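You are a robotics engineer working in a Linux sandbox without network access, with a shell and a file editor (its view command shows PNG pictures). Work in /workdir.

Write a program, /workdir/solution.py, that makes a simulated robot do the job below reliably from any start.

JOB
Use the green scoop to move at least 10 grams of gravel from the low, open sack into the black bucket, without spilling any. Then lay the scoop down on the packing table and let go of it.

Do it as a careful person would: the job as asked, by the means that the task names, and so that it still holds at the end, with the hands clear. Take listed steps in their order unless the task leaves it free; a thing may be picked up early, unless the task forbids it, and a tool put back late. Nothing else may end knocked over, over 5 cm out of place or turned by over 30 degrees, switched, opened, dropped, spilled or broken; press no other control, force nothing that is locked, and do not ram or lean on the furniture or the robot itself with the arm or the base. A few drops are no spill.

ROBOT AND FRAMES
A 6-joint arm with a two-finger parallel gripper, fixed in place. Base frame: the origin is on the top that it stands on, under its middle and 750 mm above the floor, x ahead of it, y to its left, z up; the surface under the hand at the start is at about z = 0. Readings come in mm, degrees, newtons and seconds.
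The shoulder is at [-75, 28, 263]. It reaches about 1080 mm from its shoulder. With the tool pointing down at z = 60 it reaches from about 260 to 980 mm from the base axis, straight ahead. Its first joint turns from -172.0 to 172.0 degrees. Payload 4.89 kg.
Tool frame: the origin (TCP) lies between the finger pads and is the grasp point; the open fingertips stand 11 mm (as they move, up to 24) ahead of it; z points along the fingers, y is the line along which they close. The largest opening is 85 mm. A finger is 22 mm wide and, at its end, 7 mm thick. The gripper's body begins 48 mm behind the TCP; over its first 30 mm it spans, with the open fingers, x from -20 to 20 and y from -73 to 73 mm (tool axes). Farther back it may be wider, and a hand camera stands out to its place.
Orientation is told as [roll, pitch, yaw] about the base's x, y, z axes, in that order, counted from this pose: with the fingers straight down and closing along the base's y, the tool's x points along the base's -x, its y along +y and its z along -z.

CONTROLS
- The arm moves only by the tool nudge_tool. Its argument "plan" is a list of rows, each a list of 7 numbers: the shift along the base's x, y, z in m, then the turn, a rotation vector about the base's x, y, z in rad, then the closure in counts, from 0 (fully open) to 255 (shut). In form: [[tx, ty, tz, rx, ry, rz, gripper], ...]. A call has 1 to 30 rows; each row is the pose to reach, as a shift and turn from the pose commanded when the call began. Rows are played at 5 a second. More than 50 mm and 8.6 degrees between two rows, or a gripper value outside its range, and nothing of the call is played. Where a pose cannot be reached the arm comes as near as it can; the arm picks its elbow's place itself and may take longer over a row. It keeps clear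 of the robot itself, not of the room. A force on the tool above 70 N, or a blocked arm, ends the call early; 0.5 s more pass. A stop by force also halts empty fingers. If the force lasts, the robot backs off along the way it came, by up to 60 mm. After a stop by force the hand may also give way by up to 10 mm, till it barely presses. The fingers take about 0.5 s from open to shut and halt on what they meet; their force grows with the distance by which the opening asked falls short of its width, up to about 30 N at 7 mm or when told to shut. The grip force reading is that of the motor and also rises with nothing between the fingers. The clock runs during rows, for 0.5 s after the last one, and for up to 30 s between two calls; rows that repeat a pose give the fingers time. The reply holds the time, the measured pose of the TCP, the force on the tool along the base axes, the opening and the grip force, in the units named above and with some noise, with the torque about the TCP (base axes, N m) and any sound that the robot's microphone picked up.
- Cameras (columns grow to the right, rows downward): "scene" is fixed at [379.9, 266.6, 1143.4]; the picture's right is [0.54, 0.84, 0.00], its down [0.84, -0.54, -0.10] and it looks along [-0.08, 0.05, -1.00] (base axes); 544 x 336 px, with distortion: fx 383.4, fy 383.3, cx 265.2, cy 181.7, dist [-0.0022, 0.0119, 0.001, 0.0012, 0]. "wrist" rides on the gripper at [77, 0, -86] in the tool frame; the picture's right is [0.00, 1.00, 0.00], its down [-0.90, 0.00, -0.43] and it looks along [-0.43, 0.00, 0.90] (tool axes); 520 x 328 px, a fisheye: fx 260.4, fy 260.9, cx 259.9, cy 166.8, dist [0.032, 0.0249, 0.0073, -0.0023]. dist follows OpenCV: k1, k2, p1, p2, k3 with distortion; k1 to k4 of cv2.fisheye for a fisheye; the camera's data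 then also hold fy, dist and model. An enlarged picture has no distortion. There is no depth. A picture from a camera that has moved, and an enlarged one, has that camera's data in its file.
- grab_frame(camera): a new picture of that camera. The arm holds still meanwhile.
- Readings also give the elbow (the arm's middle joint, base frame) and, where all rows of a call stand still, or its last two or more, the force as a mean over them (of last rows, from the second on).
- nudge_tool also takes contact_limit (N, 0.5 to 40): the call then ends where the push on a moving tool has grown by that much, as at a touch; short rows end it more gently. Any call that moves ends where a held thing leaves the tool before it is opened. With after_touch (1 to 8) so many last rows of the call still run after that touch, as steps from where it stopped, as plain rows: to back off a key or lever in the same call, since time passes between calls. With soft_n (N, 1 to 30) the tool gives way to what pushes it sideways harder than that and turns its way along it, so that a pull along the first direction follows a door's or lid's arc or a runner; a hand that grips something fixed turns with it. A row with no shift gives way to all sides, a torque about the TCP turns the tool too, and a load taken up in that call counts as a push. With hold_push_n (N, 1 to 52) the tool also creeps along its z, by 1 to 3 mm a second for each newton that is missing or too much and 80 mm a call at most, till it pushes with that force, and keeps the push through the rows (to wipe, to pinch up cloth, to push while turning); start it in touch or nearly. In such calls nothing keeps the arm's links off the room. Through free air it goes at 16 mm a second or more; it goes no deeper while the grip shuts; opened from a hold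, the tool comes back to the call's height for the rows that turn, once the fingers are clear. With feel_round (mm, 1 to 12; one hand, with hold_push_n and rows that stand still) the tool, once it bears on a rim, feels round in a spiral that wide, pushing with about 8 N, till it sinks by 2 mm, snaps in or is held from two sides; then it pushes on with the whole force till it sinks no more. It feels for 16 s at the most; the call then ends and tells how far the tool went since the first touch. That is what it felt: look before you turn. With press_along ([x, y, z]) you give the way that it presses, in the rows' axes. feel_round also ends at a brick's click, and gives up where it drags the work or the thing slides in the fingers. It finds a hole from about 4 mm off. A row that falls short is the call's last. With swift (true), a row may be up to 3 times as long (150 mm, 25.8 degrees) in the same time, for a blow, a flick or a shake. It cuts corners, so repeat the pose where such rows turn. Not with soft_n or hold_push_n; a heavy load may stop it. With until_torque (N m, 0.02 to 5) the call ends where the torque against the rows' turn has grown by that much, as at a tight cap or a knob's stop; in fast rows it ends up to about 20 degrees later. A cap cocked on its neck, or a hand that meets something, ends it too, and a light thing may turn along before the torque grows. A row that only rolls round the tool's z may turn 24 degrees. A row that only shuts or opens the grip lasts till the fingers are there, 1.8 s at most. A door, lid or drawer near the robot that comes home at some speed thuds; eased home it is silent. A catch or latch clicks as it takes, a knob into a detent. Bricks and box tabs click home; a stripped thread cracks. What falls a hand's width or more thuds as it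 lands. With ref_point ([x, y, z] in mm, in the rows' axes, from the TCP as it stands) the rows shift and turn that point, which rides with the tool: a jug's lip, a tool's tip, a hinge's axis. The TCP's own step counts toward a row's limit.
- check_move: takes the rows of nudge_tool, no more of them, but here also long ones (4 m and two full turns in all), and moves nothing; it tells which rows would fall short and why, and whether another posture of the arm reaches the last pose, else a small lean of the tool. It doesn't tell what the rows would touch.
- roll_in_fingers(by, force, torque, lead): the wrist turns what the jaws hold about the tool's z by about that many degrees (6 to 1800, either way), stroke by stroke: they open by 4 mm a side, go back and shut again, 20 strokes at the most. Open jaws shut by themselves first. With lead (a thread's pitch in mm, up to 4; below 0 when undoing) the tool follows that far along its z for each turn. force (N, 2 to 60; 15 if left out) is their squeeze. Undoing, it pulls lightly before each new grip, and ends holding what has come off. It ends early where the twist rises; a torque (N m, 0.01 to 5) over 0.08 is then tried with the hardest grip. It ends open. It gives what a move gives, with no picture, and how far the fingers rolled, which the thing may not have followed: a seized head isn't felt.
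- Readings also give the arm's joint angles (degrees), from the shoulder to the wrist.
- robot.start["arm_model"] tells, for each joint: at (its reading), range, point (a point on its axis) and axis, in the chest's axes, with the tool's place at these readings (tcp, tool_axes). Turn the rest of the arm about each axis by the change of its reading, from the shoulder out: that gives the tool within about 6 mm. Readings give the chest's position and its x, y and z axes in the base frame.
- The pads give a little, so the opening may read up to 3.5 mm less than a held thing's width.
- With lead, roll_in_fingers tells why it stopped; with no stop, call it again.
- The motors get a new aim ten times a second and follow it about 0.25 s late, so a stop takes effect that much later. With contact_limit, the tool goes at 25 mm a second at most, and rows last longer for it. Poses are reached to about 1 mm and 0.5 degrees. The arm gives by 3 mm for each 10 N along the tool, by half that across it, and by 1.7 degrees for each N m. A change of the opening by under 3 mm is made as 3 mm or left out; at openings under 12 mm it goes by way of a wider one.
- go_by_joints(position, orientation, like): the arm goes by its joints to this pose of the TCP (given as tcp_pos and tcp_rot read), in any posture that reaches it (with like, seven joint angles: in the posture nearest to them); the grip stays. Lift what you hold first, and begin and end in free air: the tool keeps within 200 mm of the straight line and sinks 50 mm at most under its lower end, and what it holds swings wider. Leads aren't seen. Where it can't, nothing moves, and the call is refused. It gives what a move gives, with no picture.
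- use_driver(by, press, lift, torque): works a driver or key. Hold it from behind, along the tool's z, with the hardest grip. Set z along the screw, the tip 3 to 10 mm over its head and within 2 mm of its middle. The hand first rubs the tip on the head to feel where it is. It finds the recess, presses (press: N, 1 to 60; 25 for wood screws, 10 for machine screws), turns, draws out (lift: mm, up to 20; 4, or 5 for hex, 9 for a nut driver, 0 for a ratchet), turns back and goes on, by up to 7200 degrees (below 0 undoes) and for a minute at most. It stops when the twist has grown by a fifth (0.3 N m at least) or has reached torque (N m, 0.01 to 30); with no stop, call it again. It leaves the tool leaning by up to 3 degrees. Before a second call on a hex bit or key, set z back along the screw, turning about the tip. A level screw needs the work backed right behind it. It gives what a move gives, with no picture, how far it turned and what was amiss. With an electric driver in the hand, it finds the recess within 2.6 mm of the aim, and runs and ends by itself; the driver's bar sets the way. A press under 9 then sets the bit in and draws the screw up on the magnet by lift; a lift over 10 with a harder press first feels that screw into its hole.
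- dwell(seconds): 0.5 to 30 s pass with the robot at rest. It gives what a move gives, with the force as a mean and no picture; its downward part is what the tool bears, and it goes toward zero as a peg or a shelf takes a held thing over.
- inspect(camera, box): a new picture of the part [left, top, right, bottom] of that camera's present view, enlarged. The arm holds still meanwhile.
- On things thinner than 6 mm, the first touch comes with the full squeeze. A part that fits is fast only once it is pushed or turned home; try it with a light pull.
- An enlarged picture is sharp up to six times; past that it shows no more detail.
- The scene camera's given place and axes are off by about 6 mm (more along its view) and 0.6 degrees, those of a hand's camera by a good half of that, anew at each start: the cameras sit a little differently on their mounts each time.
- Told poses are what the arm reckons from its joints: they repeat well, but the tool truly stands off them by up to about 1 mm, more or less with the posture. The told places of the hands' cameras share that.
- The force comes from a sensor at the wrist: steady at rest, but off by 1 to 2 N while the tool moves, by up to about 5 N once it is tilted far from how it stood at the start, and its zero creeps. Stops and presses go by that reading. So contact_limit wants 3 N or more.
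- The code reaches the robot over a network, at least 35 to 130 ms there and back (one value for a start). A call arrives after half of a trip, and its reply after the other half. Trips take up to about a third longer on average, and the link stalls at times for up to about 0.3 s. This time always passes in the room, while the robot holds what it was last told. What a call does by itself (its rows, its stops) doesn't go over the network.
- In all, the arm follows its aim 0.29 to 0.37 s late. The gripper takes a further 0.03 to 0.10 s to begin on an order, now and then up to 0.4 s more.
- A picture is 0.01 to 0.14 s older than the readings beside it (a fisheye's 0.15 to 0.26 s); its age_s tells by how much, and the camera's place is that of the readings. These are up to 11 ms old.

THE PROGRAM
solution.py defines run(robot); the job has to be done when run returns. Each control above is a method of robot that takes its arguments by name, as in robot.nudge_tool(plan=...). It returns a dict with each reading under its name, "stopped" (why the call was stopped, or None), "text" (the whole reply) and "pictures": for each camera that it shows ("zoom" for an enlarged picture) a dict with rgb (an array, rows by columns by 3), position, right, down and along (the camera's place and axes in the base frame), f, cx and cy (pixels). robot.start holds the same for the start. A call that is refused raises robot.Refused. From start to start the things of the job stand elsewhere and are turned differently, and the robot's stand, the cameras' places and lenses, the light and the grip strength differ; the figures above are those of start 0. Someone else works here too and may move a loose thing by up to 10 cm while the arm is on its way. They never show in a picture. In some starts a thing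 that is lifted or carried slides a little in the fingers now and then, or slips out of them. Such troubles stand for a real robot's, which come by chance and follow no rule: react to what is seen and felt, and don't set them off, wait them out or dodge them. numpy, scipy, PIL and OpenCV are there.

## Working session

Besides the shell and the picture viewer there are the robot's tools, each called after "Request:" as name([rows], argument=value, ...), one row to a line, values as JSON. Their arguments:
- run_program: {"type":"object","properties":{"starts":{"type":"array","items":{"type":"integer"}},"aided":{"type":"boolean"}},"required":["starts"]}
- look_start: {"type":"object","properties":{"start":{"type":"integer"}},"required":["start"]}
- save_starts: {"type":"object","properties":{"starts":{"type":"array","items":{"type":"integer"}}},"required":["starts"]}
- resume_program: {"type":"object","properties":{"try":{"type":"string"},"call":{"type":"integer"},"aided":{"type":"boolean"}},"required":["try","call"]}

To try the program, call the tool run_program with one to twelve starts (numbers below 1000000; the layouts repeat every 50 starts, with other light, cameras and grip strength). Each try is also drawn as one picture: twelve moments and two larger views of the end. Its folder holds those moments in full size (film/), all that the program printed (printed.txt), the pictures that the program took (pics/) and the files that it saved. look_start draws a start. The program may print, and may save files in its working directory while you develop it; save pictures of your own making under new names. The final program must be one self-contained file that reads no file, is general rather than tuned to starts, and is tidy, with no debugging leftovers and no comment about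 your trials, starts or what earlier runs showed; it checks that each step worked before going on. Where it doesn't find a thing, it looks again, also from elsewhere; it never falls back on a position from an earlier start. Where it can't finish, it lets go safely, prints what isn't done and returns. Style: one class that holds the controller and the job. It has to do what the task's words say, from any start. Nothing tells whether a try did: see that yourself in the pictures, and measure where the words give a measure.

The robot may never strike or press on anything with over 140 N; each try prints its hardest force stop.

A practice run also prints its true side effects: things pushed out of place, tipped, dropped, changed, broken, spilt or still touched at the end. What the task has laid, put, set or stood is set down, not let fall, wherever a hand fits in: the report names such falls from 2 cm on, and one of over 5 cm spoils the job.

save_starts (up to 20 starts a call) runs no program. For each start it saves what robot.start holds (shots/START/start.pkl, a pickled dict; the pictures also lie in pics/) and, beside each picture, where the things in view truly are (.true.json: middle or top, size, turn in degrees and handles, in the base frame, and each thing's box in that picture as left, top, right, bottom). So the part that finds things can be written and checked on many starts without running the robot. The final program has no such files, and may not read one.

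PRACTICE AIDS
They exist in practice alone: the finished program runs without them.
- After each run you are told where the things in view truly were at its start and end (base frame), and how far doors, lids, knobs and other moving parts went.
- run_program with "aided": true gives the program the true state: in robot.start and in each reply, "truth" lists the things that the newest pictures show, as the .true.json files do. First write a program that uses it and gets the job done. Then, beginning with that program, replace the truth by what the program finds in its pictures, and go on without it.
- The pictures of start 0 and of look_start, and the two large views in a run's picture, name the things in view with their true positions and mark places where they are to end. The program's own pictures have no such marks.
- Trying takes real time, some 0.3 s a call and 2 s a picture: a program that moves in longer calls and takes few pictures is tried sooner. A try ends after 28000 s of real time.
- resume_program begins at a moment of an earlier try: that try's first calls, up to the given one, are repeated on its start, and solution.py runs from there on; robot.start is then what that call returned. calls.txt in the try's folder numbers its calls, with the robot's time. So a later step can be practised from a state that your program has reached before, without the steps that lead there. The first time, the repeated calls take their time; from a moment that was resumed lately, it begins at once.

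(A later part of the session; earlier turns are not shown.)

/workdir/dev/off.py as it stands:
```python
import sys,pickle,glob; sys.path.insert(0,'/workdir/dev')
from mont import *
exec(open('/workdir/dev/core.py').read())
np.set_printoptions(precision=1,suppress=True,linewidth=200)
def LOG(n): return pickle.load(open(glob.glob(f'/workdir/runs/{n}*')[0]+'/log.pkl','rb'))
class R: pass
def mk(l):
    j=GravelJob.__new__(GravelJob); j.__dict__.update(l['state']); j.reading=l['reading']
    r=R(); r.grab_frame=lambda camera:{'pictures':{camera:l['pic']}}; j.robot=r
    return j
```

```bash
cd /workdir; sed -n 860,1200p dev/core.py
```

```text
        def gaps(fit):
            turn = self.camera_turn @ HAND_DOWN @ attitude(fit[3:])
            return picture["f"] * outline_gaps(lines, turn, -self.camera_turn @ self.camera_place - turn @ fit[:3])

        fit = fit_outline(lambda fit: np.r_[gaps(fit), (fit - usual) / [20, 3, 10, 2, 50, 2]],
                          np.clip(guess, usual - 0.9 * play, usual + 0.9 * play), (usual - play, usual + play))
        return fit, np.mean(np.abs(gaps(fit)) < 2)

    def close_on_handle(self):
        """Grip, and note the view of the scoop while it still lies flat; False if it sits badly."""
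        self.set_fingers(SHUT)
        planned = np.r_[GRIP_POINT[:2], self.position[2], 0, -self.pose()[4], 0]
        self.held_fit, quality = self.fit_held_scoop(self.look("wrist"), planned, planned, 2 * GRIP_TOLERANCE)
        self.fit_bias = self.held_fit - planned
        if not self.holding() or quality < 0.5 or (np.abs(self.fit_bias) > GRIP_TOLERANCE).any():
            return False
        self.grip_point, self.lean, self.laid_down = planned[:3], planned[4], False
        return True

    def let_go(self):
        """Open the fingers and lift the hand clear."""
        self.grip_point, self.lean = None, 0.0
        self.set_fingers(HALF_OPEN)
        self.rise()

    def grip_worn(self):
        """Whether the scoop has slid so far in the fingers that it should be gripped anew before digging."""
        return self.grip_point[0] < -72 or self.grip_point[2] > 47 or self.lean > 72

    def dangling(self):
        """Whether the handle has slid past the palm, so that the scoop can't be held level."""
        return self.grip_point[0] < -92 or self.lean > 88

    def track_scoop(self):
        """Look how the scoop sits in the fingers now. Returns the picture."""
        picture = self.look("wrist")
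        usual = np.r_[GRIP_POINT, 0, 35, 0] + self.fit_bias
        fit, quality = self.fit_held_scoop(picture, self.held_fit, usual, GRIP_PLAY)
        if quality < 0.5:
            return picture
        self.held_fit = fit
        was_dangling = self.dangling()
        x, _, z, _, lean, _ = fit - self.fit_bias
        grip_point = np.array([x, 0.0, z])
        slid = attitude([0, lean, 0]) @ (LIP - grip_point) - attitude([0, self.lean, 0]) @ (LIP - self.grip_point)
        if np.linalg.norm(slid) > 5:
            self.grip_point, self.lean = grip_point, lean
        if self.dangling() and not was_dangling:
            self.forfeit_load()
            raise RuntimeError("the scoop has slid to the end of its handle")
        return picture

    def take_scoop(self):
        for _ in range(6):
            if self.scoop is None:
                self.search_scoop()
            way = self.plan_grip()
            if way is None:
                self.slide_into_open()
            elif self.approach_handle(way) and self.close_on_handle():
                way = self.way_down(self.pose())[1]
                self.move(way[3:1:-1], GENTLE)
                self.move(way[1::-1], STEADY)
                self.track_scoop()
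                return
            self.let_go()
        self.scoop = None
        raise RuntimeError("the scoop could not be gripped")

    # ------------------------------------------------------------------ digging

    def over_gravel(self, heading, ahead, height, pitch):
        """The pose with the lip so far past the middle of the gravel and so high above it."""
        return self.lip_pose(self.sack["centre"] + ahead * direction(heading) + height * UP, heading, pitch)

    def dig_stroke(self, heading, depth):
        """Poses above the gravel, plunged in along the bowl's floor, and with the handle seated."""
        pitch = np.clip(self.lean + 15, 25, 42)
        run_in = min((depth + 12) / np.tan(np.radians(pitch)), 100)
        above = self.over_gravel(heading, -75, 12, pitch)
        plunged = self.over_gravel(heading, run_in - 75, -depth, pitch)
        seated = plunged + np.r_[15 * direction(heading), 0, min(self.lean - SEATED_LEAN, 0), 0]
        return np.array([raised(above, above[2] + 50), above, plunged, seated])

    def dig_heading(self):
        """Dig along the mouth, away from the base, turned so that the hand keeps off the wall."""
        back = self.sack["back"]
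        side = np.sign((self.sack["centre"] - self.base) @ direction(back + 90))

        def merit(turn):
            heading = back + side * turn
            poses = [*self.dig_stroke(heading, 45), self.over_gravel(heading, 40, 150, self.lean - SEATED_LEAN - 12)]
            return min(self.clearance(between(poses, 4)), 15) - 0.3 * abs(turn - 65)

        return back + side * max(range(50, 90, 5), key=merit)

    def gravel_in_place(self, picture):
        """Whether the picture shows gravel where the sack's mouth is taken to be."""
        grid = level_grid(self.sack["centre"], 170, 2.0, self.sack["centre"][2])
        inside = np.linalg.norm(self.in_sack_frame(grid)[..., :2] / self.sack["half"], axis=2) < 0.8
        seen = cv2.erode(rectify(picture, grid)[1].astype(np.uint8), np.ones((7, 7), np.uint8)) > 0
        grain = graininess(picture, grid, 2.0)[inside & seen]
        return grain.size > 300 and np.mean(grain > 0.045) > 0.7

    def dig(self, heading, depth):
        """One stroke: plunge in, turn the hand until the handle is seated, and lift the load out."""
        self.move(self.dig_stroke(heading, depth)[:1], GENTLE)
        self.track_scoop()
        _, above, plunged, seated = self.dig_stroke(heading, depth)
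        self.move([above], GENTLE)
        if self.follow([plunged], CREEP, contact_limit=25):
            seated[:3] += self.position - plunged[:3]
        self.follow([seated], CREEP, contact_limit=20)
        for ahead, height, pitch in ((50, 5 - depth, 34), (55, 5, 26), (45, 55, 18)):
            self.track_scoop()
            self.follow([self.over_gravel(heading, ahead, height, pitch)], CREEP, contact_limit=20)
        self.track_scoop()

    def fill_scoop(self):
        """Dig until the scoop holds enough or its grip is worn; False if the sack is no longer there."""
        heading = self.dig_heading()
        side = np.sign(wrapped(heading - self.sack["back"]))
        self.go(self.view_pose(self.sack["centre"], CARRY_HEIGHT + 20, [heading, 0, 0], (side * 30, -3)), FAST)
        picture = self.track_scoop()
        if not self.gravel_in_place(picture):
            return False
        self.find_bucket(picture)
        heading = self.dig_heading()
        self.go(self.over_gravel(heading, 20, 165, 0), STEADY)
        for depth in (44, 50, 54, 58):
            if self.grip_worn():
                return True
            self.dig(heading, depth)
            # Nose up above the sack, so that whatever lies loose on the edges falls here.
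            self.move([self.over_gravel(heading, 35, 150, -12), self.over_gravel(heading, 20, 165, 0)], GENTLE)
            self.load = grams_in_bowl(self.track_scoop(), *self.scoop_in_view())
            if self.load >= AIMED_GRAMS and self.lean > SEATED_LEAN - 17:
                return True
        if self.load < STONE_GRAMS:
            raise RuntimeError("no gravel could be dug up")
        return True

    # ------------------------------------------------------------------ pouring

    def pour_poses(self, heading, roll):
        """The pouring path; the roll, which sets in as the scoop tips, spares the wrist's last joint."""
        return np.array([self.lip_pose(np.r_[self.bucket[:2], height] + ahead * direction(heading),
                                       heading, pitch, roll * np.clip(pitch / 60 - 1, 0, 1))
                         for ahead, height, pitch in POUR_PATH])

    def plan_pour(self):
        """The heading and roll at which the arm can tip the scoop out, with the least turn from here."""
        start = self.pose()[3]
        plans = [(heading, roll) for heading in start + np.arange(-180, 180, 6) for roll in (0, 12, -12, 22, -22)]
        plans.sort(key=lambda plan: abs(self.unwound(self.pour_poses(*plan)[0])[3] - start) + 2 * abs(plan[1]))
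        for body_slack, spare in ((0, 6), (25, 6), (50, 3), (100, 0)):
            for heading, roll in plans:
                variants = [self.pour_poses(heading + swing * spare, roll) + [0, 0, 0, 0, more * spare, 0]
                            for swing, more in ((0, 0), (-1, 0.7), (1, 0.7))]
                if (all(self.clearance(between(poses, 4), body_slack) > 15 for poses in variants)
                        and all(self.route(poses[0], poses[1:]) for poses in variants)):
                    return heading, roll
        raise RuntimeError("the arm cannot tip the scoop over the bucket")

    def sight_bucket(self, heading):
        """Measure the bucket anew, with the scoop held level beside it."""
        views = [self.view_pose(self.bucket, CARRY_HEIGHT + 40, [heading, 0, 0], (across, 0)) for across in (-32, 32)]
        for view in sorted(views, key=lambda view: np.linalg.norm(view[:3] - self.sack["centre"])):
            if self.clearance(view) > 0:
                self.travel(view, GENTLE)
            if self.find_bucket(self.track_scoop(), 0.25, 20) or self.find_bucket(self.look("scene")):
                return
        raise RuntimeError("the bucket is no longer to be seen")

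    def hover_over_bucket(self):
        """Bring the load over the bucket as it stands now; returns the heading and roll to pour at."""
        confirmed = False
        for _ in range(4):
            heading, roll = self.plan_pour()
            level = self.pour_poses(heading, roll)[0]
            self.go(level, GENTLE)
            self.track_scoop()
            self.move(self.pour_poses(heading, roll)[1:2], GENTLE)
            # The scoop hides most of the bucket from here, so a doubt is settled from the side.
            place, score = locate_bucket(self.track_scoop(), self.bucket, FARTHEST_SHIFT)
            if confirmed or (score > 0.15 and np.linalg.norm(place - self.bucket) < 30):
                return heading, roll
            self.move([level], GENTLE)
            expected = self.bucket
            self.sight_bucket(heading)
            confirmed = self.bucket is expected
        raise RuntimeError("the bucket was not found below the scoop")

    def pour(self):
        """Tip the scoop with its lip inside the bucket, once more if gravel is still seen in it."""
        heading, roll = self.hover_over_bucket()
        for _ in range(2):
            self.move(self.pour_poses(heading, roll)[2:4], GENTLE)
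            self.track_scoop()
            poses = self.pour_poses(heading, roll)
            self.move(poses[4:], GENTLE)
            self.play(np.array([raised(poses[-1], poses[-1, 2] + lift) for lift in [0, 0, 14, 14] * 2 + [0] * 3]))
            self.move(poses[-2:1:-1], STEADY)
            if grams_in_bowl(self.track_scoop(), *self.scoop_in_view()) < STONE_GRAMS:
                break
        self.load = 0.0
        return heading

    def check_bucket(self, heading):
        """Look into the bucket past the side of the scoop, and count what lies in it."""
        bottom = np.r_[self.bucket[:2], 8.0]
        views = [self.view_pose(bottom, LOOK_HEIGHT, [heading + swing, self.lean - 25, roll], (roll, -5))
                 for swing in (0, 30, -30) for roll in (35, -35)]
        views.sort(key=lambda view: -min(self.clearance(between([self.pose(), view], 6)), 60))
        self.go(views, STEADY)
        picture = self.look("wrist")
        corners = project(picture, level_grid(bottom, 100, 100, 8.0)).reshape(-1, 2)
        size = np.array(picture["rgb"].shape[1::-1])
        box = np.r_[np.maximum(corners.min(0), 0), np.minimum(corners.max(0), size)].astype(int).tolist()
        self.delivered = grams_in_bucket(self.robot.inspect(camera="wrist", box=box)["pictures"]["zoom"], self.bucket)

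    # ------------------------------------------------------------------ laying the scoop down

    def lowering_arc(self, place, hand_pitch, pitches):
        """Poses that keep the lip on the table and draw it back while the scoop turns flat in the fingers."""
        heading = place[2]
        lip = np.r_[place[:2], 0] + attitude([heading, 0, 0]) @ LIP
        arc = np.array([self.lip_pose(lip + 0.008 * pitch ** 2 * direction(heading), heading, pitch)
                        for pitch in pitches])
        arc[:, 4] = hand_pitch + self.lean
        return arc

    def resting_places(self):
        """Places on the open table before the sack, the lip towards it, nearest to where the scoop lay first."""
        back = self.sack["back"]
        places = [np.r_[(self.sack["centre"] + attitude([back, 0, 0]) @ [-distance, side, 0])[:2], back]
                  for distance in (400, 450, 500) for side in np.linspace(-0.6, 0.6, 5) * self.sack["half"][1]]
        return sorted(places, key=lambda place: np.linalg.norm(place[:2] - self.scoop[:2]))

    def plan_rest(self):
        """A place for the scoop and the way down to it, so that it has to turn little in the fingers."""
        for lean in GRIP_LEANS[2:] if self.dangling() else (SEATED_LEAN, *GRIP_LEANS):
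            pitch = max(self.lean - lean, 4)
            for place in self.resting_places():
                arc = self.lowering_arc(place, pitch - self.lean, np.linspace(pitch, 0, 5))
                room, way = self.way_down(raised(arc[0], arc[0, 2] + 5))
                room = min(room, self.clearance(arc), self.scoop_clearance([arc[0], np.r_[arc[-1, :4], 0, 0]]))
                if room > 22 and self.route(way[0], [*way[1:], *arc]):
                    return place, way
        raise RuntimeError("there is no free place for the scoop")

    def lay_down(self):
        """Set the lip on the table, let the scoop turn flat, let go, and see that it lies there."""
        self.track_scoop()
        for _ in range(3):
            place, way = self.plan_rest()
            self.go(way[0], FAST)
            bucket, lean = self.bucket, self.lean
            self.watch_bucket(self.track_scoop())
            if self.bucket is bucket and abs(self.lean - lean) < 8:
                break
        self.move(way[1:3], STEADY)
        hand_pitch = way[0, 4] - self.lean
        self.track_scoop()
        for least in (12, 0, 0):
            pitch = self.pose()[4]
            if abs(pitch) < 5 and abs(self.scoop_height()) < 5:
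                break
            arc = self.lowering_arc(place, hand_pitch, np.linspace(max(pitch, 0), least if pitch > 18 else 0, 5))
            self.follow(arc, CREEP, contact_limit=12)
            self.track_scoop()
        if self.scoop_height() > 18:
            raise RuntimeError("the scoop did not come to rest on the table")
        self.forfeit_load()
        self.let_go()
        if not self.inspect_scoop(place):
            self.search_scoop()
        self.laid_down = True

    # ------------------------------------------------------------------ the whole job

    def work(self):
        """Do whatever is still to be done."""
        for _ in range(14):
            if self.delivered >= WANTED_GRAMS + 2 * STONE_GRAMS:
                break
            if self.sack is None:
                self.survey()
            if self.grip_point is None:
                self.take_scoop()
            elif self.load >= STONE_GRAMS:
                self.check_bucket(self.pour())
            elif self.grip_worn():
                self.lay_down()
            elif not self.fill_scoop():
                self.lay_down()
                self.sack = None
        if not self.laid_down:
            if self.grip_point is None:
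                self.take_scoop()
            self.lay_down()

    def release_safely(self):
        """The last resort: lower the scoop where it lay, until it bears on something, and let go."""
        low = np.r_[self.on_scoop(GRIP_POINT), self.scoop[2], self.lean, 0]
        way = self.way_down(low)[1]
        if not self.travel(way[0], STEADY):
            way = [raised(self.pose(), low[2])]
        self.follow(way, GENTLE, contact_limit=12)
        self.let_go()

    def attempt(self, step):
        """Try a step from a safe height; False if it ran into trouble."""
        try:
            self.rise()
            step()
        except (RuntimeError, ValueError, self.robot.Refused) as trouble:
            print(f"Trouble: {trouble}.")
            return False
        return True

    def run(self):
        for _ in range(8):
            if self.attempt(self.work):
                break
        for last_resort in (self.lay_down, self.release_safely):
            if self.grip_point is not None:
                self.attempt(last_resort)
        if self.delivered < WANTED_GRAMS:
            print("Not done: less than 10 g of gravel was seen in the bucket.")
        if self.load_lost:
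            print("Not done: a load did not reach the bucket and may have been spilt.")
        if not self.laid_down:
            print("Not done: the scoop was not seen lying on the table.")


def run(robot):
    GravelJob(robot).run()
```

```bash
cd /workdir; cat dev/dbg.py; cat dev/full.py; cat dev/t34.py; diff <(cat dev/core.py dev/dbg.py dev/full.py) solution.py && echo same
```

```text
import pickle,time,glob,traceback
np.set_printoptions(precision=1,suppress=True,linewidth=200)
def truth(r,n='plastic scoop'):
    for t in r.get('truth',[]) or []:
        if t['name']==n: return t['centre'],t['yaw'],t['tilt']
def brief(r): return ' '.join(str(r[k]) for k in ('t','tcp_pos','tcp_rot','wrist_force','wrist_torque','opening','grasp_force'))
class Spy:
    def __init__(s,robot): s.r=robot; s.last={}
    def __getattr__(s,n):
        f=getattr(s.r,n)
        if n=='check_move':
            def g(**k):
                r=f(**k)
                if 'short' in r['text']: Dbg.lines.append('check '+r['text'][:400].replace('\n',' '))
                return r
            return g
        if n in('grab_frame','inspect'):
            def g(**k): s.last=f(**k); return s.last
            return g
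        return f
class Dbg(GravelJob):
    log=[]; tag=''; lines=[]
    def __init__(s,robot): super().__init__(Spy(robot))
    def say(s,*a): s.lines.append(' '.join(str(x) for x in a))
    def note(s,pic):
        s.log.append(dict(pic=pic,truth=s.robot.last.get('truth'),reading={k:v for k,v in s.reading.items() if k not in('pictures','truth')},state={k:v for k,v in s.__dict__.items() if k not in('robot','reading')},tag=s.tag))
        return pic
    def look(s,camera): return s.note(super().look(camera))
    def play(s,poses,**o):
        try: t=super().play(poses,**o)
        except RuntimeError: print('LOST',s.tag,s.reading['stopped'],brief(s.reading)); raise
        finally:
            if 'heard' in s.reading['text']: print('HEARD',s.tag,s.reading['t'],[l for l in s.reading['text'].split('\n') if 'heard' in l])
        if t: print('STOP',s.tag,t,brief(s.reading))
        else:
            j=s.solve_arm(poses[-1])[0][0]; e=np.abs(j-np.delete(s.reading['joint angles'],2)).max()
            if e>3: print('JOINTS',s.tag,j,s.reading['joint angles'])
        s.say('  play',s.tag,brief(s.reading),'clr',round(s.clearance(poses[-1])) if s.sack is not None else '')
        return t
    def fit_held_scoop(s,*a):
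        r=super().fit_held_scoop(*a); s.quality=r[1]; return r
    def track_scoop(s):
        try: return super().track_scoop()
        finally:
            turn=attitude(s.pose()[3:]); o=s.position-turn@s.grip_point
            s.say('track',len(s.log)-1,s.tag,s.grip_point,round(s.lean,1),'q',round(s.quality,2),'lip',o+turn@LIP,'pitch',round(s.pose()[4],1),'c',o+turn@[0,0,21.5],truth(s.robot.last))
    def find_bucket(s,p,*a,**k):
        c,h=(s.base,810) if s.bucket is None else (s.bucket,150)
        r=super().find_bucket(p,*a,**k); s.say('bucket',len(s.log)-1,r,round(float(locate_bucket(p,c,h)[1]),2),s.bucket); return r
    def find_scoop(s,p,*a):
        r=super().find_scoop(p,*a); s.say('scoop',len(s.log)-1,s.scoop,truth(s.robot.last)); return r
    def gravel_in_place(s,p):
        r=super().gravel_in_place(p); s.say('gravel',len(s.log)-1,r); return r
    def dump(s):
        pickle.dump(s.log,open('log.pkl','wb')); open('trace.txt','w').write('\n'.join(s.lines)+'\n')
    @classmethod
    def restore(c,robot,state):
        s=c.__new__(c); s.load_lost=False; s.__dict__.update(state); s.robot=Spy(robot)
        s.reading=robot.dwell(seconds=0.5); s.position,s.rotation=tool_pose(s.reading)
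        return s
def _wrap(n):
    f=getattr(GravelJob,n)
    def g(s,*a,**k):
        old=s.tag; s.tag=n
        try: r=f(s,*a,**k)
        except Exception: s.say(traceback.format_exc()); raise
        finally: s.tag=old
        s.say('DONE',n,s.reading['t'],a,r,'load',round(s.load,1),'delivered',s.delivered,'lean',round(s.lean,1),'scoop',s.scoop,s.sack if n=='survey' else ''); return r
    setattr(Dbg,n,g)
for n in ('survey','take_scoop','dig','fill_scoop','sight_bucket','slide_into_open','hover_over_bucket','pour','check_bucket','lay_down'): _wrap(n)
def run(robot):
    j=Dbg(robot)
    try: j.run()
    finally:
        j.dump(); print('loads',[l.split('load ')[1].split()[0] for l in j.lines if l.startswith('DONE fill_scoop')],'digs',sum(l.startswith('DONE dig') for l in j.lines),'delivered',j.delivered)
exec(open('/workdir/dev/off.py').read())
import os,collections
M=collections.defaultdict(list)
for run in sorted(glob.glob(sys.argv[1])):
    if not os.path.exists(run+'/log.pkl'): continue
    n=os.path.basename(run)[9:]
    L=pickle.load(open(run+'/log.pkl','rb'))
    sv=[l for l in L if l['tag']=='survey']
    if len(sv)!=5: M['survey pictures'].append((-len(sv),n))
    l=sv[-3]; M['inspect bucket'].append((locate_bucket(l["pic"],l["state"]["bucket"],150)[1],n))
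    sack=next(l['state']['sack'] for l in L if l['state']['sack'] is not None)
    M['agreement'].append((surface_height([sv[-2]['pic'],sv[-1]['pic']],sack['centre'])[1],n))
    M['half depth'].append((sack['half'][0],n)); M['half len'].append((sack['half'][1],n)); M['level'].append((sack['centre'][2],n)); M['back'].append((sack['back'],n))
    M['sack x'].append((sack['centre'][0],n))
    first=True
    for i,l in enumerate(L):
        s=l['state']; p=l['pic']
        if l['tag'] in('take_scoop','lay_down') and s['grip_point'] is None and p.get('model')=='fisheye' and l['reading']['opening']>45 and n!='1001':
            z=l['reading']['tcp_pos'][2]
            if n=='1006' and i>14 and i<100: continue
            M['overlap z%d'%(60 if z<70 else 95 if z<110 else 165 if z<200 else 330)].append((find_lying_scoop(p)[1],f'{n}:{i}'))
        if s['grip_point'] is not None: M['opening'].append((l['reading']['opening'],n))
        if l['tag']=='fill_scoop' and first and 'hidden' in p:
            first=False; j=mk(l)
            grid = level_grid(j.sack["centre"], 170, 2.0, j.sack["centre"][2])
            inside = np.linalg.norm(j.in_sack_frame(grid)[..., :2] / j.sack["half"], axis=2) < 0.8
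            seen = cv2.erode(rectify(p, grid)[1].astype(np.uint8), np.ones((7, 7), np.uint8)) > 0
            g = graininess(p, grid, 2.0)[inside & seen]; M['gravel n'].append((g.size,n)); M['gravel share'].append((np.mean(g>0.045),n)); M['gravel p30'].append((np.percentile(g,30),n))
    for t in open(run+'/trace.txt'):
        if t.startswith('track'): w=t.split(); M['q '+w[2]].append((float(w[w.index('q')+1]),f'{n}:{w[1]}'))
for k,v in M.items():
    v.sort(); print(k,len(v),'low',[(round(float(a),2),b) for a,b in v[:4]],'median',round(float(np.median([a for a,b in v])),2),'max',round(float(v[-1][0]),2))
same
```

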